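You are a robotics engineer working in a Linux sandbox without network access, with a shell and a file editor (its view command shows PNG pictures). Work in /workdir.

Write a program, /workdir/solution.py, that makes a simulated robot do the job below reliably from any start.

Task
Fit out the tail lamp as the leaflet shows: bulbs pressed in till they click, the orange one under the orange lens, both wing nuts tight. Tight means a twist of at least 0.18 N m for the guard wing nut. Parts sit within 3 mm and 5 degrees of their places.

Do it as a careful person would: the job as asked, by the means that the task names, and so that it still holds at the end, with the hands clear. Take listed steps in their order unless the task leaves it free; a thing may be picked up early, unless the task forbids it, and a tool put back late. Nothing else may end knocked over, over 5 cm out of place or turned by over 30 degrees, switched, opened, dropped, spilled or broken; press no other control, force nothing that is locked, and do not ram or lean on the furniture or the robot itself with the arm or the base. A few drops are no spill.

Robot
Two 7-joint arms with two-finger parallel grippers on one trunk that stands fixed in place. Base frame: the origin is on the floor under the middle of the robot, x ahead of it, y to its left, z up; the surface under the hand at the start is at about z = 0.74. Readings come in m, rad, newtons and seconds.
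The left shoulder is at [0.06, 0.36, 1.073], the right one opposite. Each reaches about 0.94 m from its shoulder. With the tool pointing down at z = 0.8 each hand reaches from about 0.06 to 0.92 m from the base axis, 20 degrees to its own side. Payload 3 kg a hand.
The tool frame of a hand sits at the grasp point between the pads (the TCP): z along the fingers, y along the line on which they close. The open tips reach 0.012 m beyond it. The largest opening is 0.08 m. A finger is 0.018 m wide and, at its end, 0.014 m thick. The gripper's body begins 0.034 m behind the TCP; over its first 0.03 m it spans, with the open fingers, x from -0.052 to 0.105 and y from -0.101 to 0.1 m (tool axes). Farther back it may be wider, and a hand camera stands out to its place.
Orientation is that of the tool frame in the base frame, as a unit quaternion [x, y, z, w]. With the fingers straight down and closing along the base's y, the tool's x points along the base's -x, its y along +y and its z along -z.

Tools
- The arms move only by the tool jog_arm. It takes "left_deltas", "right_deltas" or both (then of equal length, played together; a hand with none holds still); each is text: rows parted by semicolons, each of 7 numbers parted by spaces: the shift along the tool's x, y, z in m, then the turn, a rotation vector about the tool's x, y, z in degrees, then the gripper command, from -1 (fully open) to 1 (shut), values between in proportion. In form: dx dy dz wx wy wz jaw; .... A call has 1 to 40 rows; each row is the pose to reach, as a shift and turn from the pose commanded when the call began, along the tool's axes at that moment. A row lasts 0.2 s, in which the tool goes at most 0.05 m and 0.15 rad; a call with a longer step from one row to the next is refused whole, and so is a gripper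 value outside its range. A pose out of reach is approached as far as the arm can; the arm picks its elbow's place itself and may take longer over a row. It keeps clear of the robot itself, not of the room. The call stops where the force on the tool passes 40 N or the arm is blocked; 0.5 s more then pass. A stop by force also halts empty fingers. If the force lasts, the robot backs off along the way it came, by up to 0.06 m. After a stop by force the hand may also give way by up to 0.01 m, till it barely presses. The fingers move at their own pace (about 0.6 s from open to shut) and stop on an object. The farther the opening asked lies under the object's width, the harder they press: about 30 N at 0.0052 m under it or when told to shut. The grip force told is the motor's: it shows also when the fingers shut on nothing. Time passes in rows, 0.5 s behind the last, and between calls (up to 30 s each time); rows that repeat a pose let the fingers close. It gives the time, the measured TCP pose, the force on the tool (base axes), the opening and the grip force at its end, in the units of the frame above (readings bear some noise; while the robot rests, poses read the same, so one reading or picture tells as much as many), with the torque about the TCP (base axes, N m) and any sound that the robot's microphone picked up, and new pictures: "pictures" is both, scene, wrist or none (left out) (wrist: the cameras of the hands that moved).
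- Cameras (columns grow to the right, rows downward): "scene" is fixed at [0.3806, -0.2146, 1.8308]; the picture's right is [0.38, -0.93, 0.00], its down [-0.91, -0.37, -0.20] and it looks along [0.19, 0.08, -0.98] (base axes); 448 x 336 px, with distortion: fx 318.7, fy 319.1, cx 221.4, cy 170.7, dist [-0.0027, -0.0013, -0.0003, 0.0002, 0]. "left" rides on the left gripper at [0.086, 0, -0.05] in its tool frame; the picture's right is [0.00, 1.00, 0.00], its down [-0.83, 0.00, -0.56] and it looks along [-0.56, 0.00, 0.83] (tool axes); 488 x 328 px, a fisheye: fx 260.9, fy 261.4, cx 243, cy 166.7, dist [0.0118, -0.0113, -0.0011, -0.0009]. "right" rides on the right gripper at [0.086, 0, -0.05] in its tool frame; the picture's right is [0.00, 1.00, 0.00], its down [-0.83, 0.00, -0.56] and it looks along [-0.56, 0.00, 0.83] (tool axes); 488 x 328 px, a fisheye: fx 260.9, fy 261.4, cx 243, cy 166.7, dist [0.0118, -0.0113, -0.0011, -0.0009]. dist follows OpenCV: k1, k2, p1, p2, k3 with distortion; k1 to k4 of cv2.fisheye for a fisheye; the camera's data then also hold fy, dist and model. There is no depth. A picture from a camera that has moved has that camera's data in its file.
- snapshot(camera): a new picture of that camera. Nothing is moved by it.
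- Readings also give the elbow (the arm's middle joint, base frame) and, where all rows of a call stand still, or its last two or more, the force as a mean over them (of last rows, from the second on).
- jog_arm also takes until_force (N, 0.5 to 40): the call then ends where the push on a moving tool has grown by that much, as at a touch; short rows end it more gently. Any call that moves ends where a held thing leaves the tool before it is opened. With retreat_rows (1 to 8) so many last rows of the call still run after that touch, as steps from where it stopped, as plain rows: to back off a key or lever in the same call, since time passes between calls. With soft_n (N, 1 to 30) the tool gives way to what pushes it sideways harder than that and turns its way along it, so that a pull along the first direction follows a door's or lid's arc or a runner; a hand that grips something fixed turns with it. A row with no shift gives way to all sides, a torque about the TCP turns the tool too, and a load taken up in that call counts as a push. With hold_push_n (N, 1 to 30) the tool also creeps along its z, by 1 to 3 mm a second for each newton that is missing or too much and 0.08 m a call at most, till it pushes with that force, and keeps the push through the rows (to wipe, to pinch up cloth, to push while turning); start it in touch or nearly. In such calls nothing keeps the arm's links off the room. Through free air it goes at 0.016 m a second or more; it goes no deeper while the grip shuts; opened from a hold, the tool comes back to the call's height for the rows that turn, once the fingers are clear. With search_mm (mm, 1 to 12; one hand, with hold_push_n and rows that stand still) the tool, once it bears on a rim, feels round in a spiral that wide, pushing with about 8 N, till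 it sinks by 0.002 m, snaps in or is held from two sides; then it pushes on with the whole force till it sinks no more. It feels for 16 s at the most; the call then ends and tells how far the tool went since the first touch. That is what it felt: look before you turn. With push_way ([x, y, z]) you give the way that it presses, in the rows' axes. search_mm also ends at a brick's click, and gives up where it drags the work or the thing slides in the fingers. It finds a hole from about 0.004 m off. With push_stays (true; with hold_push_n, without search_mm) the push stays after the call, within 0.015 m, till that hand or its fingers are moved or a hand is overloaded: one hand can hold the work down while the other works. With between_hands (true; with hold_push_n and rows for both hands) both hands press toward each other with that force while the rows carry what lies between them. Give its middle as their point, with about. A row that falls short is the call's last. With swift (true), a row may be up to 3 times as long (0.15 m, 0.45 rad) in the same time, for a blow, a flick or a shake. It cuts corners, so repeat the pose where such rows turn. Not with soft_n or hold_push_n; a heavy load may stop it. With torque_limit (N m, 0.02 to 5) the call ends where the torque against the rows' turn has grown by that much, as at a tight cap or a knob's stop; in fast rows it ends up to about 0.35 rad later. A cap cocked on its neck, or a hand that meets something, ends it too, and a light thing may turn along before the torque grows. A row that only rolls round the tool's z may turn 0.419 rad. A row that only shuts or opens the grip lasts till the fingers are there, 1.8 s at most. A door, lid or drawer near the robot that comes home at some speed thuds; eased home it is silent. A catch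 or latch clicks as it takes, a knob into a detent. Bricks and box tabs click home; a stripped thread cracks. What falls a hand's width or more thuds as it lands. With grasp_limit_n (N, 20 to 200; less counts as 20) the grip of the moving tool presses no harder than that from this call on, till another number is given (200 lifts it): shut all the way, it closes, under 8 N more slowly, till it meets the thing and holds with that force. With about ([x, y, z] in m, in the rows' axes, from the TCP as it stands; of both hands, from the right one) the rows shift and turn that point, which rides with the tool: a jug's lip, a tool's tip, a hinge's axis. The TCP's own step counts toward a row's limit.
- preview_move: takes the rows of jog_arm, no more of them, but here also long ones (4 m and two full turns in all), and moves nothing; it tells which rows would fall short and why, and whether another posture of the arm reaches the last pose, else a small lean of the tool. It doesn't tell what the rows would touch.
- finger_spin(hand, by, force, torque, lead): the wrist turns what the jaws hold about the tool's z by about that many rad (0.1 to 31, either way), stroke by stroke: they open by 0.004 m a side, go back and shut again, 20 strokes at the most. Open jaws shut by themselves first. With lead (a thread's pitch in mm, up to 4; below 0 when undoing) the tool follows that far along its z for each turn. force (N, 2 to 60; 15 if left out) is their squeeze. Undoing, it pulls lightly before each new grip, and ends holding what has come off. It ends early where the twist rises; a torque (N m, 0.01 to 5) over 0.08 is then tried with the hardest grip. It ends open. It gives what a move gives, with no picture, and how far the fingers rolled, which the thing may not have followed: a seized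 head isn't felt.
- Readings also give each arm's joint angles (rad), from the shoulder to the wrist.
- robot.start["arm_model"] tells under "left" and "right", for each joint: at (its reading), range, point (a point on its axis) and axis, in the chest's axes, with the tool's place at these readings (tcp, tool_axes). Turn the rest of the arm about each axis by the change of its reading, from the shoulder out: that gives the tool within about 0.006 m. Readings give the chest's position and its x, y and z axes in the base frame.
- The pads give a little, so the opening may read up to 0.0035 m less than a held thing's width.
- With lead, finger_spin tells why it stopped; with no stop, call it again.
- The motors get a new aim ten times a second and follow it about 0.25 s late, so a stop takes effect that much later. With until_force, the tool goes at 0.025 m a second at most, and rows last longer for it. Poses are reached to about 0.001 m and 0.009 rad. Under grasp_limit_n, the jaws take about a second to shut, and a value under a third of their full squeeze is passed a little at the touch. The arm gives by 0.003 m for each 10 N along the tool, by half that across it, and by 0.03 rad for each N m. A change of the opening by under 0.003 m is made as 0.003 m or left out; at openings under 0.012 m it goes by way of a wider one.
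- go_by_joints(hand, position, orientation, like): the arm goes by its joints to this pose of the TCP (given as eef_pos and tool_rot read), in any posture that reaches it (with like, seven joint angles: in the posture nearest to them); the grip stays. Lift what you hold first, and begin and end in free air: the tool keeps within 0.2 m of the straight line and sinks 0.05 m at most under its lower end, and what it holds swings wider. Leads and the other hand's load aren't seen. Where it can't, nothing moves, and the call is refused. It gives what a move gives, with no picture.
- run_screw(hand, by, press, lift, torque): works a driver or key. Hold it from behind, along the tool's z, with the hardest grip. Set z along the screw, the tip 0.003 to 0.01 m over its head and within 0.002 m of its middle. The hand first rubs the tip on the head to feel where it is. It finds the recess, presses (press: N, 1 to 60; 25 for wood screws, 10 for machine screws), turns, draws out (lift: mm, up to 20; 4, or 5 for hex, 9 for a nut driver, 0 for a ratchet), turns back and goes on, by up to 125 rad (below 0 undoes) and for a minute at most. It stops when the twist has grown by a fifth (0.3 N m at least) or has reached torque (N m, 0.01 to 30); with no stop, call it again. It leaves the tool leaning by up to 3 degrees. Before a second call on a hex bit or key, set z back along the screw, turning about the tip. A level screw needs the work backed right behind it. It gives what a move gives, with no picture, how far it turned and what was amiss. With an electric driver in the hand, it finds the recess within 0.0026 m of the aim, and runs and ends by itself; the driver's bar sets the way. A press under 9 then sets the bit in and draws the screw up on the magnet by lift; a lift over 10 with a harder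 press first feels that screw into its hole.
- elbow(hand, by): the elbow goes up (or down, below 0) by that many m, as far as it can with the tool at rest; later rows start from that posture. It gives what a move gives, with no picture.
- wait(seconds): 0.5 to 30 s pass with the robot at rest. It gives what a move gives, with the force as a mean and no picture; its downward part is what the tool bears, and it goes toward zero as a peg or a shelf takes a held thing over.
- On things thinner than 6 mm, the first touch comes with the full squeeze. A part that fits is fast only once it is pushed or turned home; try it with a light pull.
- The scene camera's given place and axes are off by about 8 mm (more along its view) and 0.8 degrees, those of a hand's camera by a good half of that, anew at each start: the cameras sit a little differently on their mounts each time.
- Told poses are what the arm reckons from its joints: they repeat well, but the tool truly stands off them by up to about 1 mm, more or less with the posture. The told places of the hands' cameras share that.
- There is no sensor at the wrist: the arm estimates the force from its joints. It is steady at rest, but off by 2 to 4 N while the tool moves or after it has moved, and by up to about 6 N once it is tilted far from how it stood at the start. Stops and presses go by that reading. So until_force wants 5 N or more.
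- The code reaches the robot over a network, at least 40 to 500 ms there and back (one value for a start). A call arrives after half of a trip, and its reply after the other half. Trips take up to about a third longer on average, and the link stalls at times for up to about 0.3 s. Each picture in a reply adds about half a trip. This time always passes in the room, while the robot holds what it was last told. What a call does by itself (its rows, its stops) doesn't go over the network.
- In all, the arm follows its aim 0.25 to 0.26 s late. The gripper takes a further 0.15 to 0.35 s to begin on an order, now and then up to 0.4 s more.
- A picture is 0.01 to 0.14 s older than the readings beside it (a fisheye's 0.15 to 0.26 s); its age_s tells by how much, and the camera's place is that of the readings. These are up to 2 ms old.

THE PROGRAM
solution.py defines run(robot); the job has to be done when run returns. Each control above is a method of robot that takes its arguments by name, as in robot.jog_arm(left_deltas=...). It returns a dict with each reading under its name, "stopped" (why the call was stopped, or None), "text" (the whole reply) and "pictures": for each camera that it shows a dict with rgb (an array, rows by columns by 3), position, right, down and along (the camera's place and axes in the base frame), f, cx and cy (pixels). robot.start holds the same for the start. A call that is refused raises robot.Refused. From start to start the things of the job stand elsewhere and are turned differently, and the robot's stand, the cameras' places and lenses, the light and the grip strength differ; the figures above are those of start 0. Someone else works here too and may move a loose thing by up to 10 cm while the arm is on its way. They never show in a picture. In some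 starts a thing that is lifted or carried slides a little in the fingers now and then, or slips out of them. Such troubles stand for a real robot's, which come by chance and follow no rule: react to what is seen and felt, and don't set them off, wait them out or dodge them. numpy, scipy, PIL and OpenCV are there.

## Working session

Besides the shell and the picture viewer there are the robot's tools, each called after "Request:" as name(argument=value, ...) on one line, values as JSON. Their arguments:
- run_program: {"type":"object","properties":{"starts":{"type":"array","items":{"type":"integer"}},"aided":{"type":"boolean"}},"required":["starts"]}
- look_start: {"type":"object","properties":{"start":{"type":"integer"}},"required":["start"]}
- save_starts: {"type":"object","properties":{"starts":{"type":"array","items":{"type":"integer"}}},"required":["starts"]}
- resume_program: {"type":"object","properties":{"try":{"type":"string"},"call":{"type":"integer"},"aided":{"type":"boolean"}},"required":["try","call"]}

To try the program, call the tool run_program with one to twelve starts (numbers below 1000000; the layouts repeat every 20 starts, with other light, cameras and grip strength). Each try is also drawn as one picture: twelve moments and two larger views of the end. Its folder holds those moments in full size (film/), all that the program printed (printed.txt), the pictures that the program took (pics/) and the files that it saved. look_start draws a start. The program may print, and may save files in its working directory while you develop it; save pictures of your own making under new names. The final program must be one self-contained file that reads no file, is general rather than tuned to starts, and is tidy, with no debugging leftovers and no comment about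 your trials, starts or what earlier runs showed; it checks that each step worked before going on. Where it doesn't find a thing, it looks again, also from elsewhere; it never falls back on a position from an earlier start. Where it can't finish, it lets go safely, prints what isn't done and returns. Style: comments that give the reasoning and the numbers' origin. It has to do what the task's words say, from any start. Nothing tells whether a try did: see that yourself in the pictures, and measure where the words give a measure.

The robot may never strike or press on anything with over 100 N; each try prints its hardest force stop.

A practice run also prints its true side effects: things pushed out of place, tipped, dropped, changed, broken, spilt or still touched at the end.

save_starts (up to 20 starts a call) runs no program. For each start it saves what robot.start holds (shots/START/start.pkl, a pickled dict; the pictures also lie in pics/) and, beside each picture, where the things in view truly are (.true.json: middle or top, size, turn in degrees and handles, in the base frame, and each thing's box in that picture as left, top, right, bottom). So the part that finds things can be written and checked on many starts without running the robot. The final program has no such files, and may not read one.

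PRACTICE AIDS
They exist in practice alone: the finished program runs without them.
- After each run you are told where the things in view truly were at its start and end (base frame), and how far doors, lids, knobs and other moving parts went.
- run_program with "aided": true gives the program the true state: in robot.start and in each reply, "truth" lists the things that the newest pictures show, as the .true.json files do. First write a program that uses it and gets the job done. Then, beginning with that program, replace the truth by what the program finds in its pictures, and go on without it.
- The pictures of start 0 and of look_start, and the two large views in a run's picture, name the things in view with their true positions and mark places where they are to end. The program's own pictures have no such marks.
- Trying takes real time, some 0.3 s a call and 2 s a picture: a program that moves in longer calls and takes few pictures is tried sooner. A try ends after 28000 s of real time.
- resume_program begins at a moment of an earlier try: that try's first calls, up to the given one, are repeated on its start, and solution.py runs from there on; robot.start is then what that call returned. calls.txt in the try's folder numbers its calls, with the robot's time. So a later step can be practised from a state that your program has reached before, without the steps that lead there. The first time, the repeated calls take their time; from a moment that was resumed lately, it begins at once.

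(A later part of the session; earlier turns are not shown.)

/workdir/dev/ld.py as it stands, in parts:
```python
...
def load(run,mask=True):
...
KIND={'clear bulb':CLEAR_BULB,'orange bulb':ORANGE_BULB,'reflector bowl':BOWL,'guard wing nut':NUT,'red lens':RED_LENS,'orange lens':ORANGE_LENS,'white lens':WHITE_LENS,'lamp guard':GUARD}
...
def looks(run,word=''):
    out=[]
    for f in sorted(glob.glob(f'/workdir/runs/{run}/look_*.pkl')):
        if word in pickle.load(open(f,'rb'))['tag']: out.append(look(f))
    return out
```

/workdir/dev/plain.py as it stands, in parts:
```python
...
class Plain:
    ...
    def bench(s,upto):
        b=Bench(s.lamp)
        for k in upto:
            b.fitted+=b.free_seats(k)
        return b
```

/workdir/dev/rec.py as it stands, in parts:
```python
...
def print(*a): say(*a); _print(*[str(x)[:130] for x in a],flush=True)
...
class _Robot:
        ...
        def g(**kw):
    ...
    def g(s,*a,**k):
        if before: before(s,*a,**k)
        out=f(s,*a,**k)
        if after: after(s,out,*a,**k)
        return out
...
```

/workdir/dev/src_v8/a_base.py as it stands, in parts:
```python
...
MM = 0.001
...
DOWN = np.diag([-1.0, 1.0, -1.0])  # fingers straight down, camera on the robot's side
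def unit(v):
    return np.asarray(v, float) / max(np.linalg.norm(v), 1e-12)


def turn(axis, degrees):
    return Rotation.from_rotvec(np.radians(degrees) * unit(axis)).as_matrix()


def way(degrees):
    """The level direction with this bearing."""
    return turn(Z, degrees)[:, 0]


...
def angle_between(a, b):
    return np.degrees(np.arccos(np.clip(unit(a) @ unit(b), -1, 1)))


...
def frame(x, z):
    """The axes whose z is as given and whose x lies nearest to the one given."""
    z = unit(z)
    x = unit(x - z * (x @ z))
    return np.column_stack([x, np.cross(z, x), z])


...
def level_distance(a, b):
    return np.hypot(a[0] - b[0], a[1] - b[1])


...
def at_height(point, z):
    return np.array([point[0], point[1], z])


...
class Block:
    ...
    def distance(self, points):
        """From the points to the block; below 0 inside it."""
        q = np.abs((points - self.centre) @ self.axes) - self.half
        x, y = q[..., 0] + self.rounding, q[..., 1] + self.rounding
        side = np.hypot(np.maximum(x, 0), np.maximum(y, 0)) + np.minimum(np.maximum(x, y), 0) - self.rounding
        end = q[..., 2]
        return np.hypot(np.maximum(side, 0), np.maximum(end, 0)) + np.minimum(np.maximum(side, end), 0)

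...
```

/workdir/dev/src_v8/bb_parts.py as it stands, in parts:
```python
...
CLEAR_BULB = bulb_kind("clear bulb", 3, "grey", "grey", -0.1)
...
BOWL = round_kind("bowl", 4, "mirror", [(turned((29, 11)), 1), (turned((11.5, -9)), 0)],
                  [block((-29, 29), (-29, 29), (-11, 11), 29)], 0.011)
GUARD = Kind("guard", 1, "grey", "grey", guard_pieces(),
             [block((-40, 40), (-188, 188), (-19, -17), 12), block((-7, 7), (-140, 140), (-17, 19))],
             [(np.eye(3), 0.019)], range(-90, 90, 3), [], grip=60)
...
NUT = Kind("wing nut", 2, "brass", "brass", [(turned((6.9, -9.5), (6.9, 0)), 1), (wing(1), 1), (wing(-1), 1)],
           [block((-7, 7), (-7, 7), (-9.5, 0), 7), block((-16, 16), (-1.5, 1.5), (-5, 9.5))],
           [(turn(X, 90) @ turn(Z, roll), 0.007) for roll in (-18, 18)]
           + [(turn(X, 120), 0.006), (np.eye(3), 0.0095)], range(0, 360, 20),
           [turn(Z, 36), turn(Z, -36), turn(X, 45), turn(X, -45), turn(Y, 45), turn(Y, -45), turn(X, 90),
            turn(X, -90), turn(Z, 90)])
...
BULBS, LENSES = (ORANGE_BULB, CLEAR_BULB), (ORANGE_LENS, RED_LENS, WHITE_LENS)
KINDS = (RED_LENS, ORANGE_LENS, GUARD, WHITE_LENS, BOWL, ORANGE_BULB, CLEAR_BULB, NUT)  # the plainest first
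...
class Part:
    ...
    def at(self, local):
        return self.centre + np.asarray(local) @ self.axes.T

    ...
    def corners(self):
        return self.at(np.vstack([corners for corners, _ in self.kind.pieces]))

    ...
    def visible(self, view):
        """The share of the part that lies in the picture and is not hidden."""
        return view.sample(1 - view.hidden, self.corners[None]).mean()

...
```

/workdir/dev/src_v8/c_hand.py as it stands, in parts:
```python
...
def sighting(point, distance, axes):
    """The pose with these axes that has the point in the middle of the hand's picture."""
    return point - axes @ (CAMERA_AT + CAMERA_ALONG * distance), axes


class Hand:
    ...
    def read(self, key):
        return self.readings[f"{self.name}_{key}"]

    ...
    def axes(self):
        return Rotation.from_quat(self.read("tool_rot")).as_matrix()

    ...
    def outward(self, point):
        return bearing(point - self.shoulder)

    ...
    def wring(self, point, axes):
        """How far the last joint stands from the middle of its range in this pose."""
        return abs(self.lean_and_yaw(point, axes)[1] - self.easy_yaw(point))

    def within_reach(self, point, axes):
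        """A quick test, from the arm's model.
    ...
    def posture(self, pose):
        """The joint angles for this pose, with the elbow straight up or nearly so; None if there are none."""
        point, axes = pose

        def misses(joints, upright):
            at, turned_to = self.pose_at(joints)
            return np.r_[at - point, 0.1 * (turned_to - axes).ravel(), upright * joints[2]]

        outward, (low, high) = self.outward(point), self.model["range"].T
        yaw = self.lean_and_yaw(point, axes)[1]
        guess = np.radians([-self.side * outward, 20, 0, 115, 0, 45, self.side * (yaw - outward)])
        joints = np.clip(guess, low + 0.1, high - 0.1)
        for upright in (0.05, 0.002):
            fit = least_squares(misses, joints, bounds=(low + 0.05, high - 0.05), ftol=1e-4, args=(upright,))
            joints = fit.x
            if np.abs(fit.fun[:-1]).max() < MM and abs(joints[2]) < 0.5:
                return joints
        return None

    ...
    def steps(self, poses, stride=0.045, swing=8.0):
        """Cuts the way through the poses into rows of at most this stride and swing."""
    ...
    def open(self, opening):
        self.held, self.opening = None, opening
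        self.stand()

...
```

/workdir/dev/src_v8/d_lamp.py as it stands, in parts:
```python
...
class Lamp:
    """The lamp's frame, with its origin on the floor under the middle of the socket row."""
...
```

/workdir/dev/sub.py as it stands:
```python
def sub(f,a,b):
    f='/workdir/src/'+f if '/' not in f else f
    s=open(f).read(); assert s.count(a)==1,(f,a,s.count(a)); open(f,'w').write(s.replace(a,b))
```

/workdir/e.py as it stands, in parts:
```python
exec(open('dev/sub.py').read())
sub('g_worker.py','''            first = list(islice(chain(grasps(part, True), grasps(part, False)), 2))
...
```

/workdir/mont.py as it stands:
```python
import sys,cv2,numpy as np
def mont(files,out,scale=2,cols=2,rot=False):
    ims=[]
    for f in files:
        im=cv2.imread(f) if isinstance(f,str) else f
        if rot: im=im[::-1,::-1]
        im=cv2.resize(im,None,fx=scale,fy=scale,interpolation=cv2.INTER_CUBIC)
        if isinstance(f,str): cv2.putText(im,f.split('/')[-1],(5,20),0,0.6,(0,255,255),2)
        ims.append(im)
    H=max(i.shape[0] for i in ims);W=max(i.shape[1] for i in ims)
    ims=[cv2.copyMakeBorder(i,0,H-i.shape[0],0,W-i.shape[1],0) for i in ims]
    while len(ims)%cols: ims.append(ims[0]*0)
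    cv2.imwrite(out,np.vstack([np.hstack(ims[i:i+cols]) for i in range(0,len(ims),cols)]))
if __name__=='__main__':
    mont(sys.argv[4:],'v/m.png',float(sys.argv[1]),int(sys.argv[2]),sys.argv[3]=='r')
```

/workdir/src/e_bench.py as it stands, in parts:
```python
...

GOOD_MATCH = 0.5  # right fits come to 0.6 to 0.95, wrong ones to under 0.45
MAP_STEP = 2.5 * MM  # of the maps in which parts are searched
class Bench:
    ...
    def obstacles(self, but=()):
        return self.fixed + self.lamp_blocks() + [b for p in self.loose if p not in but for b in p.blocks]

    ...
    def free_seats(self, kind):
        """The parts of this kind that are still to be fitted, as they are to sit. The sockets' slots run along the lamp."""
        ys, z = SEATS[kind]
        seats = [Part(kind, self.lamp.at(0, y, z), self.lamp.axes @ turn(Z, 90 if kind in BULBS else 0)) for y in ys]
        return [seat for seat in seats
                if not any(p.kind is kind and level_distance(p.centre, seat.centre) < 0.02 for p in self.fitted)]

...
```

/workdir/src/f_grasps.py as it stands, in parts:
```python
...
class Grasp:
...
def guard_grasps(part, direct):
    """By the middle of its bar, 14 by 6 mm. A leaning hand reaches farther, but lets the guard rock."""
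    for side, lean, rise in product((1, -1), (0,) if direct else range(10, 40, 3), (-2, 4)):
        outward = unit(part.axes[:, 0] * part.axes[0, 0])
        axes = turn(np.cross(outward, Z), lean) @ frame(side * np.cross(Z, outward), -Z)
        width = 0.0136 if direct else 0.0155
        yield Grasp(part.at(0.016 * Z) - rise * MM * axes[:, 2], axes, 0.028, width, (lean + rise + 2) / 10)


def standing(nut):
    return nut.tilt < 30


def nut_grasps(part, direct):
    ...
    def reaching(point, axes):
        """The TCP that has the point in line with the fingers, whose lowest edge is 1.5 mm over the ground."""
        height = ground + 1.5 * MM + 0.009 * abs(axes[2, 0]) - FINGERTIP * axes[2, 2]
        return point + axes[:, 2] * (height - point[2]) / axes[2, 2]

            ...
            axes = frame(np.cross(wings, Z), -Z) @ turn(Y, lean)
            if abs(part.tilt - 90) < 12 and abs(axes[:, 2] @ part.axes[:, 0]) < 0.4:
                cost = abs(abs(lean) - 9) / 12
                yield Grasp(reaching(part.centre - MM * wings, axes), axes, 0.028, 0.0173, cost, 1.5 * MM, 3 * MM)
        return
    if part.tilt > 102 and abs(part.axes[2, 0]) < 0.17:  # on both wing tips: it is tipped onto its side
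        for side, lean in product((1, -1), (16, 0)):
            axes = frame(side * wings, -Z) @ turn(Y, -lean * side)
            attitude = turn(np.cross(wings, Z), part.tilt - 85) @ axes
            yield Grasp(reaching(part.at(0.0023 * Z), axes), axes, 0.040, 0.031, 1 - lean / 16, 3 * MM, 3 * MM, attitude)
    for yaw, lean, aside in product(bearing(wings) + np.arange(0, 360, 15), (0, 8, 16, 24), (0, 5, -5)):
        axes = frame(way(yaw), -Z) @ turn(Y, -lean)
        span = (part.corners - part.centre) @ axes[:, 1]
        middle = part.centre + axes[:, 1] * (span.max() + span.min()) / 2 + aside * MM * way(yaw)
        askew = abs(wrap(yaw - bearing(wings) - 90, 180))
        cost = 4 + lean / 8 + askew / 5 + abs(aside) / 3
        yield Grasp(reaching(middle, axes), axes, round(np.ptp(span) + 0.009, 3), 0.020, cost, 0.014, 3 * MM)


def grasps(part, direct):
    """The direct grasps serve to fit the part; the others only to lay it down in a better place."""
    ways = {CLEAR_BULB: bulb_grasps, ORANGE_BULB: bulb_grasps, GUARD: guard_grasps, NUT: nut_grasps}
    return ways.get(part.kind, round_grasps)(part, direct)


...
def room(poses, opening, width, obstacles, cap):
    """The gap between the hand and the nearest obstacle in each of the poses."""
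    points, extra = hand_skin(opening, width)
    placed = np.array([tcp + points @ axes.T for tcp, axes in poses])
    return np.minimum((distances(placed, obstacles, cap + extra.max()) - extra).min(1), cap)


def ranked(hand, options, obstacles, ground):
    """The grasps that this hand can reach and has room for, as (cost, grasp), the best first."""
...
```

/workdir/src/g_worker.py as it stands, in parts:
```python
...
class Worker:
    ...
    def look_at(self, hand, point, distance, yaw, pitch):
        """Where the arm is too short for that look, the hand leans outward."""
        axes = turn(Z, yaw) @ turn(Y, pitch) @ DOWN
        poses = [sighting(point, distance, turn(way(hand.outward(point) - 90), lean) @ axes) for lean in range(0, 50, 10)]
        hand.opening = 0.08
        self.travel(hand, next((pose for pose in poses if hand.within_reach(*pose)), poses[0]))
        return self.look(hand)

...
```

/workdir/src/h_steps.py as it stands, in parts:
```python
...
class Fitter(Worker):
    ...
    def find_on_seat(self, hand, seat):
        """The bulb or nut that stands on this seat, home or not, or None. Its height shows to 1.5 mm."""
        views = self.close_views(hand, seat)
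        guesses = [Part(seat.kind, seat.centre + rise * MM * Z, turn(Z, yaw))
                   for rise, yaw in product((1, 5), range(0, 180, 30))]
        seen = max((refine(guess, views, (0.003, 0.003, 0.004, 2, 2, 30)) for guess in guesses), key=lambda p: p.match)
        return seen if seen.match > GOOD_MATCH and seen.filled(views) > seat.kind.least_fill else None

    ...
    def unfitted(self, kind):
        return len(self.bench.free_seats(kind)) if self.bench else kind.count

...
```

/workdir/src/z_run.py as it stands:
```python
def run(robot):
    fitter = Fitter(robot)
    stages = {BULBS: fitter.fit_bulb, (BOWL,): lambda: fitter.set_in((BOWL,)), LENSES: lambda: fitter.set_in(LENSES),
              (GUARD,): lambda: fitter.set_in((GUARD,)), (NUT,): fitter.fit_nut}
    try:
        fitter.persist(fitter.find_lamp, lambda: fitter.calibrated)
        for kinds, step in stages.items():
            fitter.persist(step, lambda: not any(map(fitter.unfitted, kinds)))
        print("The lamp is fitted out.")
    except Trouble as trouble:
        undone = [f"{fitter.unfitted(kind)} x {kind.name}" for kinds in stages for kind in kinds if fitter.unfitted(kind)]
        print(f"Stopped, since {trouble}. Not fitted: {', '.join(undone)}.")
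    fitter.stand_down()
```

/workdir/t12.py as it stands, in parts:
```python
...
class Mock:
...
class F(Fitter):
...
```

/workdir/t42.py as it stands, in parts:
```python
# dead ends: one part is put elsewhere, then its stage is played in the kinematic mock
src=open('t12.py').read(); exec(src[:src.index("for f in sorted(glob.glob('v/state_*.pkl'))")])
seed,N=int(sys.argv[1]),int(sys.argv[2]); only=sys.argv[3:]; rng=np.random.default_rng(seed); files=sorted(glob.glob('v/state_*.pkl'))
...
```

```bash
cd /workdir && cat > t45.py <<'EOF'
exec(open('dev/ld.py').read())
class W: 
    def close_views(s,h,seat): return s.vs
w=W()
def test(run,word,kind,lo=0):
    es=[e for e in looks(run,word) if int(e['file'][-8:-4])>lo]; out=[]
    for a,b in zip(es[::2],es[1::2]):
        w.vs=[a['view'],b['view']]; bench=Bench(a['bench'].lamp)
        for seat in bench.free_seats(kind):
            if min(seat.visible(v) for v in w.vs)>0.9 and max(np.linalg.norm(v.place-seat.centre) for v in w.vs)<0.22:
                there=any(KIND.get(t['name']) is kind and level_distance(t['centre'],seat.centre)<0.004 for t in a['truth']+b['truth'])
                out.append((there,bool(Fitter.find_on_seat(w,None,seat))))
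    return out
from collections import Counter
print('dropped nut',Counter(test('033_start22','close_views',NUT,850)))
print('nut',Counter(sum((test(r,'close_views',NUT) for r in ('032_start24','032_start27','032_start30')),[])))
print('bulb',Counter(sum((test(r,'close_views',CLEAR_BULB)[:10] for r in ('032_start24','032_start27','032_start30','032_start31')),[])))
EOF
python3 t45.py; awk 'length>120 {print FILENAME": "FNR": "$0}' src/*.py; python3 -m pyflakes --version 2>/dev/null; cat src/*.py > /tmp/s.py; python3 - <<'EOF'
import re,ast
s=open('/tmp/s.py').read(); t=ast.parse(s)
names=set()
for n in ast.walk(t):
    if isinstance(n,(ast.FunctionDef,ast.ClassDef)): names.add(n.name)
    if isinstance(n,ast.Name) and isinstance(n.ctx,ast.Store): names.add(n.id)
    if isinstance(n,ast.alias): names.add(n.asname or n.name)
    if isinstance(n,ast.Attribute) and isinstance(n.ctx,ast.Store): names.add(n.attr)
print([n for n in names if len(re.findall(r'\b'+n+r'\b',s))<2])
EOF
```

```text
dropped nut Counter({(True, True): 3})
nut Counter({(True, True): 12, (False, False): 4})
bulb Counter({(True, False): 8, (False, False): 3})
src/c_hand.py: 93:         return lean < angle_between(wrist, -Z) - dip + 5 and self.wring(point, axes) + angle_between(axes[:, 2], -Z) < 154
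src/c_hand.py: 215:         rows += [(point + unit(self.tcp - point) * left, axes) for left in np.arange(0, slowly - 0.5 * MM, 1.4 * MM)[::-1]]
src/e_bench.py: 55:         """The parts of this kind that are still to be fitted, as they are to sit. The sockets' slots run along the lamp."""
src/e_bench.py: 122:         alone = all(np.linalg.norm(p.centre - part.centre) > 0.015 for p in self.fitted + self.loose if p.kind is part.kind)
src/e_bench.py: 134:         """Likely poses of what has slipped over the lamp. A bulb only stays there leaning in a well, dome on the rim."""
src/e_bench.py: 145:         shown = kind.rests[0][1] + np.vstack([corners for corners, _ in kind.pieces])[:, 2].mean() * kind.rests[0][0][2, 2]
src/e_bench.py: 148:         evidence *= self.ground[0].distance(points * [1, 1, 0] + 0.67 * Z) < -0.02  # what lies beyond the table is pale too
src/f_grasps.py: 104:             yield Grasp(reaching(part.at(0.0023 * Z), axes), axes, 0.040, 0.031, 1 - lean / 16, 3 * MM, 3 * MM, attitude)
src/g_worker.py: 35:         """Goes up, across and down. Across is off the wall, and as low as is clear, so that what slips doesn't fall far."""
src/g_worker.py: 65:         poses = [sighting(point, distance, turn(way(hand.outward(point) - 90), lean) @ axes) for lean in range(0, 50, 10)]
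src/g_worker.py: 269:             if any(cost < spot.cost + 2 for cost, _ in ranked(hand, [spot], obstacles, [])) and hand.posture(spot.pose) is not None:
src/h_steps.py: 243:         """Turns the nut by its wings, half a turn to a stroke, till it resists. The first strokes press, to start the thread.
src/z_run.py: 11:         undone = [f"{fitter.unfitted(kind)} x {kind.name}" for kinds in stages for kind in kinds if fitter.unfitted(kind)]
[]
```

```bash
cd /workdir && cat > e1.py <<'EOF'
exec(open('dev/sub.py').read())
sub('c_hand.py','''        return lean < angle_between(wrist, -Z) - dip + 5 and self.wring(point, axes) + angle_between(axes[:, 2], -Z) < 154
''','''        flips = lean > angle_between(wrist, -Z) - dip + 5
        return not flips and self.wring(point, axes) + angle_between(axes[:, 2], -Z) < 154
''')
sub('c_hand.py','''        point, axes = pose
        rows = self.steps([(point + unit(self.tcp - point) * slowly, axes)], 0.004)
        rows += [(point + unit(self.tcp - point) * left, axes) for left in np.arange(0, slowly - 0.5 * MM, 1.4 * MM)[::-1]]
''','''        point, axes = pose
        back = unit(self.tcp - point)
        rows = self.steps([(point + back * slowly, axes)], 0.004)
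        rows += [(point + back * left, axes) for left in np.arange(0, slowly - 0.5 * MM, 1.4 * MM)[::-1]]
''')
sub('e_bench.py','''"""The parts of this kind that are still to be fitted, as they are to sit. The sockets' slots run along the lamp."""''',
 '''"""The parts of this kind still to be fitted, as they are to sit. The sockets' slots run along the lamp."""''')
sub('e_bench.py','''        alone = all(np.linalg.norm(p.centre - part.centre) > 0.015 for p in self.fitted + self.loose if p.kind is part.kind)
''','''        twins = [p for p in self.fitted + self.loose if p.kind is part.kind]
        alone = all(np.linalg.norm(p.centre - part.centre) > 0.015 for p in twins)
''')
sub('e_bench.py','''"""Likely poses of what has slipped over the lamp. A bulb only stays there leaning in a well, dome on the rim."""''',
 '''"""Likely poses of what has slipped over the lamp. A bulb comes to lean in a well, dome on the rim."""''')
sub('e_bench.py','''        shown = kind.rests[0][1] + np.vstack([corners for corners, _ in kind.pieces])[:, 2].mean() * kind.rests[0][0][2, 2]
''','''        axes, height = kind.rests[0]
        shown = Part(kind, height * Z, axes).corners[:, 2].mean()
''')
sub('e_bench.py','''        evidence *= self.ground[0].distance(points * [1, 1, 0] + 0.67 * Z) < -0.02  # what lies beyond the table is pale too
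''','''        evidence *= self.ground[0].distance(points * [1, 1, 0] + 0.67 * Z) < -0.02  # beyond the table all is pale
''')
sub('e_bench.py','''GOOD_MATCH = 0.5  # right fits come to 0.6 to 0.95, wrong ones to under 0.45''','''GOOD_MATCH = 0.5  # a wrong pose can share one side of the true outline, but hardly more than half of it''')
sub('f_grasps.py','''            attitude = turn(np.cross(wings, Z), part.tilt - 85) @ axes
            yield Grasp(reaching(part.at(0.0023 * Z), axes), axes, 0.040, 0.031, 1 - lean / 16, 3 * MM, 3 * MM, attitude)
''','''            tipped = turn(np.cross(wings, Z), part.tilt - 85) @ axes
            yield Grasp(reaching(part.at(0.0023 * Z), axes), axes, 0.040, 0.031, 1 - lean / 16, 3 * MM, 3 * MM, tipped)
''')
sub('g_worker.py','''"""Goes up, across and down. Across is off the wall, and as low as is clear, so that what slips doesn't fall far."""''',
 '''"""Goes up, across and down. Across is off the wall, and no higher than hand and load need to pass."""''')
sub('g_worker.py','''        axes = turn(Z, yaw) @ turn(Y, pitch) @ DOWN
        poses = [sighting(point, distance, turn(way(hand.outward(point) - 90), lean) @ axes) for lean in range(0, 50, 10)]
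''','''        axes, hinge = turn(Z, yaw) @ turn(Y, pitch) @ DOWN, way(hand.outward(point) - 90)
        poses = [sighting(point, distance, turn(hinge, lean) @ axes) for lean in range(0, 50, 10)]
''')
sub('g_worker.py','''            if any(cost < spot.cost + 2 for cost, _ in ranked(hand, [spot], obstacles, [])) and hand.posture(spot.pose) is not None:
''','''            roomy = any(cost < spot.cost + 2 for cost, _ in ranked(hand, [spot], obstacles, []))
            if roomy and hand.posture(spot.pose) is not None:
''')
sub('h_steps.py','''        """Turns the nut by its wings, half a turn to a stroke, till it resists. The first strokes press, to start the thread.
''','''        """Turns the nut by its wings, half a turn to a stroke, till it resists. Two strokes press, to start the thread.
''')
sub('z_run.py','''        undone = [f"{fitter.unfitted(kind)} x {kind.name}" for kinds in stages for kind in kinds if fitter.unfitted(kind)]
''','''        undone = [f"{fitter.unfitted(kind)} x {kind.name}" for kind in chain(*stages) if fitter.unfitted(kind)]
''')
EOF
python3 e1.py; awk 'length>120 {print FILENAME": "FNR": "$0}' src/*.py; python3 - <<'EOF'
exec(open('dev/ld.py').read())
for kind in KINDS:
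    a,h=kind.rests[0]; print(kind.name,round(h+np.vstack([c for c,_ in kind.pieces])[:,2].mean()*a[2,2],5),round(Part(kind,h*Z,a).corners[:,2].mean(),5),end=' | ')
EOF
printf 'run=guarded(run)\n' > dev/real.py; export OMP_NUM_THREADS=1; (timeout 500 python3 t12.py > v/mock.txt 2>&1 &); timeout 400 python3 t42.py 5 100 0 1 2 3 4 | cut -c1-200; sleep 100; grep -c . v/mock.txt; grep "TROUBLE\|Error\|!!" v/mock.txt | cut -c1-100
```

```text
red lens 0.01537 0.01537 | orange lens 0.01537 0.01537 | guard 0.00525 0.00525 | white lens 0.01537 0.01537 | bowl 0.012 0.012 | orange bulb 0.01 0.01 | clear bulb 0.01 0.01 | wing nut 0.007 0.007 | 12 Hx 0.65 guard at [0.213 0.067] tilt 0 yaw -5 | TROUBLE there is no room to take the guard  | 
12 Hx 0.65 guard at [0.231 0.052] tilt 0 yaw -1 | TROUBLE there is no room to take the guard  | 
ok 98 of 100 190s
29
17 27s 380 calls  clear/l19,0>(-0.13,0.32 t90 1.0s) orang/l19,0>(-0.13,0.32 t90 0.9s) clear/l18,12>(
```

```bash
cd /workdir && export OMP_NUM_THREADS=1; grep "TROUBLE" v/mock.txt | sed 's/.*TROUBLE/TROUBLE/' | cut -c1-100; timeout 500 python3 t42.py 6 120 3 | cut -c1-150; cat > t46.py <<'EOF'
src=open('t12.py').read(); exec(src[:src.index("for f in sorted(glob.glob('v/state_*.pkl'))")])
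H,yaw,ps=pickle.load(open('v/state_12.pkl','rb')); m=Mock(); w=m.w=F(m); b=w.bench=Bench(Lamp(H,yaw)); w.left.midline=w.right.midline=H[1]; print(H)
for k in (*BULBS,BOWL,*LENSES): b.fitted+=b.free_seats(k)
g0=Part(GUARD,at_height(H+[0.213,0.067,0],0.771),turn(Z,-5))
for h in w.hands:
    print(h.name,[(round(angle_between(g.axes[:,2],-Z)),int(h.within_reach(*g.pose)),round(1000*room([g.pose],g.opening,g.width,b.obstacles(),0.02)[0]),round(1000*room([g.pose],g.opening,g.width,b.ground,0.02)[0])) for g in list(grasps(g0,False))[::2]])
EOF
python3 t46.py
```

```text
TROUBLE there is no room to take the wing nut |
5 Hx 0.65 guard at [ 0.242 -0.009] tilt 0 yaw 1 | TROUBLE there is no room to take the guard  |  wing /l20,24>(0.12,0.20 t90 0.6s)
5 Hx 0.65 guard at [0.139 0.02 ] tilt 0 yaw -2 | TROUBLE there is no room to take the guard  |  wing /l20,16>(-0.13,0.24 t90 0.8s)
ok 118 of 120 71s
[ 0.653 -0.08   0.775]
left [(10, 0, 18, 16), (13, 0, 20, 15), (16, 0, 20, 14), (19, 0, 20, 13), (22, 0, 20, 12), (25, 0, 20, 10), (28, 0, 20, 9), (31, 0, 20, 5), (34, 0, 20, -1), (37, 0, 20, -6), (10, 0, 18, 16), (13, 0, 20, 15), (16, 0, 20, 14), (19, 0, 20, 13), (22, 0, 20, 12), (25, 0, 20, 10), (28, 0, 20, 9), (31, 0, 20, 5), (34, 0, 20, -1), (37, 0, 20, -6)]
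right [(10, 0, 18, 16), (13, 0, 20, 15), (16, 0, 20, 14), (19, 0, 20, 13), (22, 0, 20, 12), (25, 0, 20, 10), (28, 0, 20, 9), (31, 0, 20, 5), (34, 0, 20, -1), (37, 0, 20, -6), (10, 0, 18, 16), (13, 0, 20, 15), (16, 0, 20, 14), (19, 0, 20, 13), (22, 0, 20, 12), (25, 0, 20, 10), (28, 0, 20, 9), (31, 0, 20, 5), (34, 0, 20, -1), (37, 0, 20, -6)]
```

```bash
cd /workdir && cat > e1.py <<'EOF'
exec(open('dev/sub.py').read())
sub('f_grasps.py','''    """By the middle of its bar, 14 by 6 mm. A leaning hand reaches farther, but lets the guard rock."""
    for side, lean, rise in product((1, -1), (0,) if direct else range(10, 40, 3), (-2, 4)):
        outward = unit(part.axes[:, 0] * part.axes[0, 0])
        axes = turn(np.cross(outward, Z), lean) @ frame(side * np.cross(Z, outward), -Z)
        width = 0.0136 if direct else 0.0155
        yield Grasp(part.at(0.016 * Z) - rise * MM * axes[:, 2], axes, 0.028, width, (lean + rise + 2) / 10)
''','''    """By the middle of its bar, 14 by 6 mm.

    A hand that leans across the bar reaches farther, but lets the guard rock. Slanting along it adds 15 mm more.
    """
    outward = unit(part.axes[:, 0] * part.axes[0, 0])
    leans, slants = ((0,), (0,)) if direct else ((0, *range(10, 35, 3)), (0, 15, -15))
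    for side, lean, slant, rise in product((1, -1), leans, slants, (-2, 4)):
        axes = turn(np.cross(outward, Z), lean) @ frame(side * np.cross(Z, outward), -Z) @ turn(Y, slant)
        cost = (lean + rise + 2) / 10 + abs(slant) / 3
        yield Grasp(part.at(0.016 * Z) - rise * MM * axes[:, 2], axes, 0.028, 0.0155 if lean else 0.0136, cost)
''')
EOF
python3 e1.py; export OMP_NUM_THREADS=1; (timeout 500 python3 t42.py 6 120 3 | cut -c1-170 > v/mc1.txt &) ; timeout 500 python3 t42.py 7 120 3 | cut -c1-170; sleep 15; cat v/mc1.txt; dev/build.sh dev/real.py
```

```text
17 Hx 0.65 guard at [0.232 0.022] tilt 0 yaw -0 | TROUBLE there is no room to take the guard  | 
ok 119 of 120 106s
5 Hx 0.65 guard at [ 0.242 -0.009] tilt 0 yaw 1 | TROUBLE there is no room to take the guard  |  wing /l20,24>(0.12,0.20 t90 0.8s)
ok 119 of 120 110s
1891 solution.py
```

Request:
run_program(starts=[47,48,49,50,51,52])

```text
start 47: the program ran to its end; ended at 1437 s after 868 calls; force stops 0; side effects: none; picture: runs/040_start47/film.png
truly, at the start (base frame, m): lamp guard middle [0.82, 0.02, 0.771], turned -90.0 degrees; reflector bowl middle [0.505, -0.362, 0.751], turned -14.0 degrees; orange lens middle [0.715, -0.03, 0.767], turned -90.0 degrees; reflector bowl middle [0.594, -0.344, 0.763], turned -134.0 degrees; red lens middle [0.714, 0.183, 0.767], turned -27.0 degrees; reflector bowl middle [0.822, -0.22, 0.763], turned 65.0 degrees; red lens middle [0.715, -0.13, 0.767], turned -90.0 degrees; reflector bowl middle [0.775, -0.339, 0.763], turned -116.0 degrees; white lens middle [0.715, 0.07, 0.767], turned -90.0 degrees; orange bulb middle [0.548, 0.326, 0.762], turned 162.0 degrees; clear bulb middle [0.449, 0.347, 0.75], turned -161.0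 degrees; clear bulb middle [0.515, 0.261, 0.75], turned -21.0 degrees; clear bulb middle [0.642, 0.387, 0.762], turned 115.0 degrees; guard wing nut middle [0.767, 0.365, 0.759], turned -3.0 degrees; guard wing nut middle [0.727, 0.315, 0.759], turned 11.0 degrees; tail lamp housing middle [0.599, 0.026, 0.782], turned -90.0 degrees
truly, at the end (base frame, m): lamp guard middle [0.603, 0.019, 0.814], turned -90.0 degrees; orange lens middle [0.604, 0.146, 0.801], turned -114.0 degrees; red lens middle [0.604, 0.061, 0.801], turned -28.0 degrees; red lens middle [0.603, -0.022, 0.801], turned -89.0 degrees; white lens middle [0.603, -0.106, 0.801], turned -98.0 degrees; guard wing nut middle [0.604, 0.196, 0.807], turned -116.0 degrees; guard wing nut middle [0.603, -0.156, 0.807], turned 90.0 degrees
Trouble: the fingers met something 9 mm over the clear bulb.
The lamp is fitted out.

start 48: the program ran to its end; ended at 1491 s after 867 calls; force stops 0; side effects: none; picture: runs/040_start48/film.png
truly, at the start (base frame, m): lamp guard middle [0.82, 0.02, 0.771], turned -90.0 degrees; reflector bowl middle [0.502, -0.323, 0.751], turned -162.0 degrees; orange lens middle [0.715, -0.03, 0.767], turned -90.0 degrees; reflector bowl middle [0.602, -0.336, 0.763], turned -146.0 degrees; red lens middle [0.715, 0.17, 0.767], turned -90.0 degrees; reflector bowl middle [0.73, -0.221, 0.763], turned -175.0 degrees; red lens middle [0.715, -0.13, 0.767], turned -90.0 degrees; reflector bowl middle [0.714, -0.365, 0.763], turned -115.0 degrees; white lens middle [0.715, 0.07, 0.767], turned -90.0 degrees; orange bulb middle [0.653, 0.358, 0.762], turned -43.0 degrees; clear bulb middle [0.596, 0.389, 0.762], turned -151.0 degrees; clear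 bulb middle [0.512, -0.031, 0.75], turned 21.0 degrees; clear bulb middle [0.5, 0.339, 0.75], turned 131.0 degrees; guard wing nut middle [0.786, 0.27, 0.759], turned 115.0 degrees; guard wing nut middle [0.709, 0.312, 0.759], turned -163.0 degrees; tail lamp housing middle [0.599, 0.026, 0.782], turned -90.0 degrees
truly, at the end (base frame, m): lamp guard middle [0.603, 0.02, 0.814], turned -90.0 degrees; orange lens middle [0.604, 0.146, 0.801], turned -90.0 degrees; red lens middle [0.604, 0.062, 0.801], turned -88.0 degrees; red lens middle [0.603, -0.022, 0.801], turned -86.0 degrees; white lens middle [0.603, -0.105, 0.801], turned -98.0 degrees; guard wing nut middle [0.603, -0.155, 0.807], turned 90.0 degrees; guard wing nut middle [0.603, 0.197, 0.807], turned -114.0 degrees
The lamp is fitted out.

start 49: the program ran to its end; ended at 1374 s after 857 calls; force stops 0; side effects: none; picture: runs/040_start49/film.png
truly, at the start (base frame, m): lamp guard middle [0.82, -0.08, 0.771], turned -90.0 degrees; reflector bowl middle [0.595, -0.33, 0.763], turned -90.0 degrees; orange lens middle [0.715, -0.13, 0.767], turned -90.0 degrees; reflector bowl middle [0.51, -0.357, 0.751], turned 34.0 degrees; red lens middle [0.715, 0.07, 0.767], turned -90.0 degrees; reflector bowl middle [0.733, -0.325, 0.763], turned -62.0 degrees; red lens middle [0.715, -0.23, 0.767], turned -90.0 degrees; reflector bowl middle [0.659, -0.44, 0.763], turned 49.0 degrees; white lens middle [0.715, -0.03, 0.767], turned -90.0 degrees; orange bulb middle [0.631, 0.296, 0.762], turned -156.0 degrees; clear bulb middle [0.498, 0.159, 0.75], turned -143.0 degrees; clear bulb middle [0.621, 0.22, 0.762], turned 166.0 degrees; clear bulb middle [0.493, 0.208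, 0.75], turned 169.0 degrees; guard wing nut middle [0.776, 0.328, 0.75], turned -68.0 degrees; guard wing nut middle [0.713, 0.273, 0.759], turned 134.0 degrees; tail lamp housing middle [0.599, -0.074, 0.782], turned -90.0 degrees
truly, at the end (base frame, m): lamp guard middle [0.603, -0.081, 0.814], turned -90.0 degrees; orange lens middle [0.603, 0.046, 0.801], turned -79.0 degrees; red lens middle [0.604, -0.122, 0.801], turned -88.0 degrees; red lens middle [0.603, -0.038, 0.801], turned -80.0 degrees; white lens middle [0.603, -0.206, 0.801], turned -68.0 degrees; guard wing nut middle [0.603, -0.256, 0.807], turned 106.0 degrees; guard wing nut middle [0.603, 0.096, 0.807], turned -122.0 degrees
The lamp is fitted out.

start 50: the program ran to its end; ended at 1611 s after 1012 calls; force stops 0; side effects: none; picture: runs/040_start50/film.png
truly, at the start (base frame, m): lamp guard middle [0.82, -0.03, 0.771], turned -90.0 degrees; reflector bowl middle [0.493, -0.286, 0.751], turned 47.0 degrees; orange lens middle [0.715, -0.08, 0.767], turned -90.0 degrees; reflector bowl middle [0.595, -0.404, 0.763], turned 22.0 degrees; red lens middle [0.705, 0.134, 0.767], turned -6.0 degrees; reflector bowl middle [0.829, -0.275, 0.763], turned -19.0 degrees; red lens middle [0.711, -0.168, 0.767], turned 12.0 degrees; reflector bowl middle [0.748, -0.378, 0.763], turned -20.0 degrees; white lens middle [0.725, 0.034, 0.767], turned 163.0 degrees; orange bulb middle [0.653, 0.194, 0.762], turned -76.0 degrees; clear bulb middle [0.635, 0.318, 0.762], turned 161.0 degrees; clear bulb middle [0.535, 0.312, 0.757], turned 152.0 degrees; clear bulb middle [0.529, 0.226, 0.75], turned -76.0 degrees; guard wing nut middle [0.785, 0.208, 0.759],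 turned -50.0 degrees; guard wing nut middle [0.678, 0.348, 0.759], turned -116.0 degrees; tail lamp housing middle [0.599, -0.024, 0.782], turned -90.0 degrees
truly, at the end (base frame, m): lamp guard middle [0.604, -0.028, 0.814], turned -90.0 degrees; orange lens middle [0.604, 0.097, 0.801], turned -114.0 degrees; red lens middle [0.604, -0.07, 0.801], turned -15.0 degrees; red lens middle [0.604, 0.013, 0.801], turned 19.0 degrees; white lens middle [0.604, -0.154, 0.801], turned 161.0 degrees; guard wing nut middle [0.604, 0.148, 0.807], turned -122.0 degrees; guard wing nut middle [0.604, -0.204, 0.807], turned 90.0 degrees
Trouble: the clear bulb did not click home.
Trouble: the clear bulb did not click home.
Trouble: the clear bulb did not click home.
The lamp is fitted out.

start 51: the program ran to its end; ended at 1344 s after 776 calls; force stops 0; side effects: none; picture: runs/040_start51/film.png
truly, at the start (base frame, m): lamp guard middle [0.82, -0.03, 0.771], turned -90.0 degrees; reflector bowl middle [0.504, -0.402, 0.751], turned 152.0 degrees; orange lens middle [0.707, -0.064, 0.767], turned 92.0 degrees; reflector bowl middle [0.598, -0.419, 0.763], turned -143.0 degrees; red lens middle [0.72, 0.158, 0.767], turned -73.0 degrees; reflector bowl middle [0.765, -0.313, 0.763], turned 115.0 degrees; red lens middle [0.715, -0.18, 0.767], turned -90.0 degrees; reflector bowl middle [0.685, -0.368, 0.763], turned -90.0 degrees; white lens middle [0.715, 0.02, 0.767], turned -90.0 degrees; orange bulb middle [0.565, 0.342, 0.762], turned -108.0 degrees; clear bulb middle [0.516, 0.225, 0.75], turned -99.0 degrees; clear bulb middle [0.615, 0.358, 0.762], turned -3.0 degrees; clear bulb middle [0.507, 0.277, 0.75], turned 153.0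 degrees; guard wing nut middle [0.815, 0.261, 0.759], turned -151.0 degrees; guard wing nut middle [0.69, 0.272, 0.759], turned -25.0 degrees; tail lamp housing middle [0.599, -0.024, 0.782], turned -90.0 degrees
truly, at the end (base frame, m): lamp guard middle [0.6, -0.029, 0.814], turned -89.0 degrees; reflector bowl middle [0.504, -0.402, 0.751], turned 152.0 degrees; orange lens middle [0.599, 0.097, 0.801], turned 46.0 degrees; red lens middle [0.6, 0.014, 0.801], turned -72.0 degrees; red lens middle [0.601, -0.07, 0.801], turned -89.0 degrees; white lens middle [0.603, -0.154, 0.801], turned -95.0 degrees; guard wing nut middle [0.603, -0.204, 0.807], turned 91.0 degrees; guard wing nut middle [0.598, 0.148, 0.807], turned -132.0 degrees
The lamp is fitted out.

start 52: the program ran to its end; ended at 1385 s after 816 calls; force stops 1, the hardest at 40 N; side effects: none; picture: runs/040_start52/film.png
truly, at the start (base frame, m): lamp guard middle [0.87, -0.08, 0.771], turned -90.0 degrees; reflector bowl middle [0.596, -0.338, 0.763], turned -64.0 degrees; orange lens middle [0.765, -0.13, 0.767], turned -90.0 degrees; reflector bowl middle [0.573, -0.478, 0.758], turned 138.0 degrees; red lens middle [0.765, 0.07, 0.767], turned -90.0 degrees; reflector bowl middle [0.801, -0.485, 0.762], turned 32.0 degrees; red lens middle [0.765, -0.23, 0.767], turned -90.0 degrees; reflector bowl middle [0.846, -0.34, 0.763], turned 60.0 degrees; white lens middle [0.765, -0.03, 0.767], turned -90.0 degrees; orange bulb middle [0.579, 0.315, 0.756], turned 153.0 degrees; clear bulb middle [0.561, 0.028, 0.75], turned -95.0 degrees; clear bulb middle [0.568, 0.269, 0.75], turned -31.0 degrees; clear bulb middle [0.586, 0.217, 0.757], turned -155.0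 degrees; guard wing nut middle [0.738, 0.212, 0.759], turned -56.0 degrees; guard wing nut middle [0.872, 0.225, 0.759], turned 23.0 degrees; tail lamp housing middle [0.649, -0.074, 0.782], turned -90.0 degrees
truly, at the end (base frame, m): lamp guard middle [0.653, -0.08, 0.814], turned -90.0 degrees; orange lens middle [0.654, 0.045, 0.801], turned -91.0 degrees; red lens middle [0.652, -0.122, 0.801], turned -100.0 degrees; red lens middle [0.653, -0.038, 0.801], turned -83.0 degrees; white lens middle [0.652, -0.206, 0.801], turned -86.0 degrees; guard wing nut middle [0.653, 0.096, 0.807], turned 57.0 degrees; guard wing nut middle [0.652, -0.256, 0.807], turned 89.0 degrees
The lamp is fitted out.
```

```bash
cd /workdir; grep -n "survey\|== \|Trouble" runs/040_start51/log.txt | cut -c1-140 | head -20; echo; grep -n -B14 -A16 -m1 "did not click" runs/040_start50/log.txt | cut -c1-190; echo ...; grep -A32 "did not click" runs/040_start50/log.txt | tail -42 | cut -c1-170
```

```text
1:[   57   60] survey missing [('bowl', 1)] call 38
3:[   57   60] == fit_bulb  call 38
15:[  143  191] == fit_bulb  call 85
27:[  229  320] == fit_bulb  call 136
40:[  320  452] == fit_bulb  call 189
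52:[  400  568] == set_in bowl call 233
58:[  436  606] == set_in bowl call 255
64:[  473  651] == set_in bowl call 279
70:[  511  701] == set_in orange lens call 304
76:[  553  750] == set_in orange lens call 332
82:[  595  803] == set_in orange lens call 361
88:[  630  850] == set_in orange lens call 384
94:[  672  906] == set_in guard call 410
105:[  742 1041] == set_nut_on  call 455
119:[  854 1190] == turn_nut_down  call 517
179:[ 1057 2263] == set_nut_on  call 626
193:[ 1160 2414] == turn_nut_down  call 680

28-[  208  248]   pick left clear bulb call 126 tcp [0.4808 0.3036 0.758 ] lean 13 open 28 w 19 cost 0.0 feel 0
29-[  217  255]     shut left 0.0191 24.9 z 0.7581 F [-1.0, 1.6, 1.3]
30-[  218  257]   hand_over call 132
31-[  234  276]     shut right 0.0187 32.0 z 0.8629 F [-1.0, -0.1, 2.3]
32-[  241  284]     blade 167 [ 4.6 -0.6] 1.12/0.042
33-[  244  289]     blade 167 [3.8 0.4] 0.41/0.021
34-[  258  306]     lowered right over 0.2 xy err [0.3 0. ] at [ 0.5999 -0.0678  0.8131]
35-[  266  319]     peck short 4.1 [ 0.2 -0. ] F [-0.1, 0.7, -0.8]
36-[  273  333]     peck short 4.4 [0.5 0.3] F [0.3, 2.1, 1.1]
37-[  280  345]     peck short 1.3 [-0.4  0.9] F [-0.7, 2.9, 2.6]
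38-[  288  386]     pressed [ 0.6055 -0.0655  0.8063] F [3.4, 3.4, 1.0]
39-[  292  398]     shut right 0.0 18.1 z 0.8450 F [0.4, 0.6, -0.6]
40-[  296  404]     lowered right over 4.7 xy err [0.3 0.1] at [ 0.6035 -0.0719  0.822 ]
41-[  304  445]     pressed [ 0.6039 -0.0718  0.8265] F [1.0, 1.0, 3.7]
42:[  306  451] Trouble: the clear bulb did not click home.
43-[  306  451] RECOVER call 193
44-[  328  472] survey missing [('clear bulb', 1)] call 211
45-[  328  472] == fit_bulb  call 211
46-[  339  480]     on seat ([1.7, 4.5, 4.6], 'yaw', 96, 'clear bulb at [ 0.6052 -0.0675  0.7916] tilt 13 m0.71')
47-[  342  481]     shut right 0.0 0.2 z 0.8613 F [0.3, 1.7, -0.3]
48-[  348  489]     lowered right over 4.6 xy err [ 0.5 -0.1] at [ 0.6035 -0.0719  0.822 ]
49-[  356  533]     pressed [ 0.6034 -0.0719  0.8266] F [0.2, 0.2, 2.6]
50-[  357  540] Trouble: the clear bulb did not click home.
51-[  357  540] RECOVER call 231
52-[  378  561] survey missing [('clear bulb', 1)] call 249
53-[  378  561] == fit_bulb  call 249
54-[  389  569]     on seat ([2.2, 4.2, 3.9], 'yaw', 61, 'clear bulb at [ 0.6057 -0.0677  0.7909] tilt 12 m0.59')
55-[  393  571]     shut right 0.0 0.0 z 0.8612 F [0.5, -0.2, -0.9]
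56-[  397  579]     lowered right over 4.3 xy err [1.4 0.2] at [ 0.6035 -0.0719  0.822 ]
57-[  405  619]     pressed [ 0.6032 -0.0721  0.8263] F [-0.2, 0.3, 1.1]
58-[  407  624] Trouble: the clear bulb did not click home.
...
[  356  533]     pressed [ 0.6034 -0.0719  0.8266] F [0.2, 0.2, 2.6]
[  357  540] Trouble: the clear bulb did not click home.
[  357  540] RECOVER call 231
[  378  561] survey missing [('clear bulb', 1)] call 249
[  378  561] == fit_bulb  call 249
[  389  569]     on seat ([2.2, 4.2, 3.9], 'yaw', 61, 'clear bulb at [ 0.6057 -0.0677  0.7909] tilt 12 m0.59')
[  393  571]     shut right 0.0 0.0 z 0.8612 F [0.5, -0.2, -0.9]
[  397  579]     lowered right over 4.3 xy err [1.4 0.2] at [ 0.6035 -0.0719  0.822 ]
[  405  619]     pressed [ 0.6032 -0.0721  0.8263] F [-0.2, 0.3, 1.1]
[  407  624] Trouble: the clear bulb did not click home.
[  407  624] RECOVER call 268
[  429  643] survey missing [('clear bulb', 1)] call 286
[  429  643] == fit_bulb  call 286
[  440  651]     on seat ([-0.1, 0.8, 2.0], 'yaw', 33, 'clear bulb at [ 0.6034 -0.0711  0.789 ] tilt 2 m0.74')
[  444  653]     shut right 0.0 25.7 z 0.8609 F [0.1, 0.1, -0.2]
[  448  659]     lowered right over 0.9 xy err [-0.1  0. ] at [ 0.6035 -0.0719  0.822 ]
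[  451  680]    heard snap call 299
[  453  685]     pressed [ 0.6037 -0.0717  0.8218] F [-0.8, -0.5, 0.4]
[  454  688] == fit_bulb  call 301
[  462  694]   inspect left ['clear bulb at [0.5295 0.2258 0.75  ] tilt 90 m0.83']
[  462  695]   pick left clear bulb call 306 tcp [0.5276 0.2223 0.7627] lean 12 open 26 w 18 cost 9.5 feel 3
[  473  714]     shut left 0.0187 24.5 z 0.7612 F [-0.1, 0.4, 4.0]
[  475  718]   lay_down left clear bulb lean False call 313
[  484  729]     lowered left over -0.1 xy err [-0.3 -0.2] at [0.4734 0.2066 0.7612]
[  494  736]   inspect left ['clear bulb at [0.4759 0.2117 0.75  ] tilt 90 m0.91']
[  494  737]   pick left clear bulb call 326 tcp [0.4727 0.2167 0.754 ] lean 0 open 28 w 19 cost 0.0 feel 0
[  509  746]     shut left 0.0191 22.8 z 0.7540 F [-2.4, 1.2, 0.3]
[  510  747]   hand_over call 336
[  531  771]     shut right 0.0187 31.9 z 0.8630 F [-2.6, 0.0, 2.4]
[  538  779]     blade 11 [ 1.  -0.8] 0.75/0.045
[  542  784]     blade 11 [-1.4  0.6] 0.78/0.048
[  560  807]     lowered right over -0.5 xy err [ 0.9 -0.1] at [ 0.5989 -0.1561  0.8131]
[  568  820]     peck short 0.5 [ 0.4 -0.1] F [-2.7, 2.8, 0.1]
[  572  851]    heard snap call 376
[  574  857]     pressed [ 0.6035 -0.1558  0.8026] F [-2.3, 3.4, 1.0]
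[  577  862] == fit_bulb  call 379
[  588  871]   inspect left ['orange bulb at [0.6547 0.1937 0.762 ] tilt 90 m0.76']
[  588  871]   pick left orange bulb call 386 tcp [0.6541 0.1966 0.767 ] lean 0 open 54 w 45 cost 11.0 feel 0
[  598  880]     shut left 0.0449 24.3 z 0.7670 F [-1.1, 1.7, 0.5]
[  599  883]   lay_down left orange bulb lean False call 393
[  609  895]     lowered left over 0.0 xy err [ 0.5 -0.1] at [0.4726 0.2124 0.7551]
[  617  903]   inspect left ['orange bulb at [0.4767 0.2095 0.75  ] tilt 90 m0.89']
```

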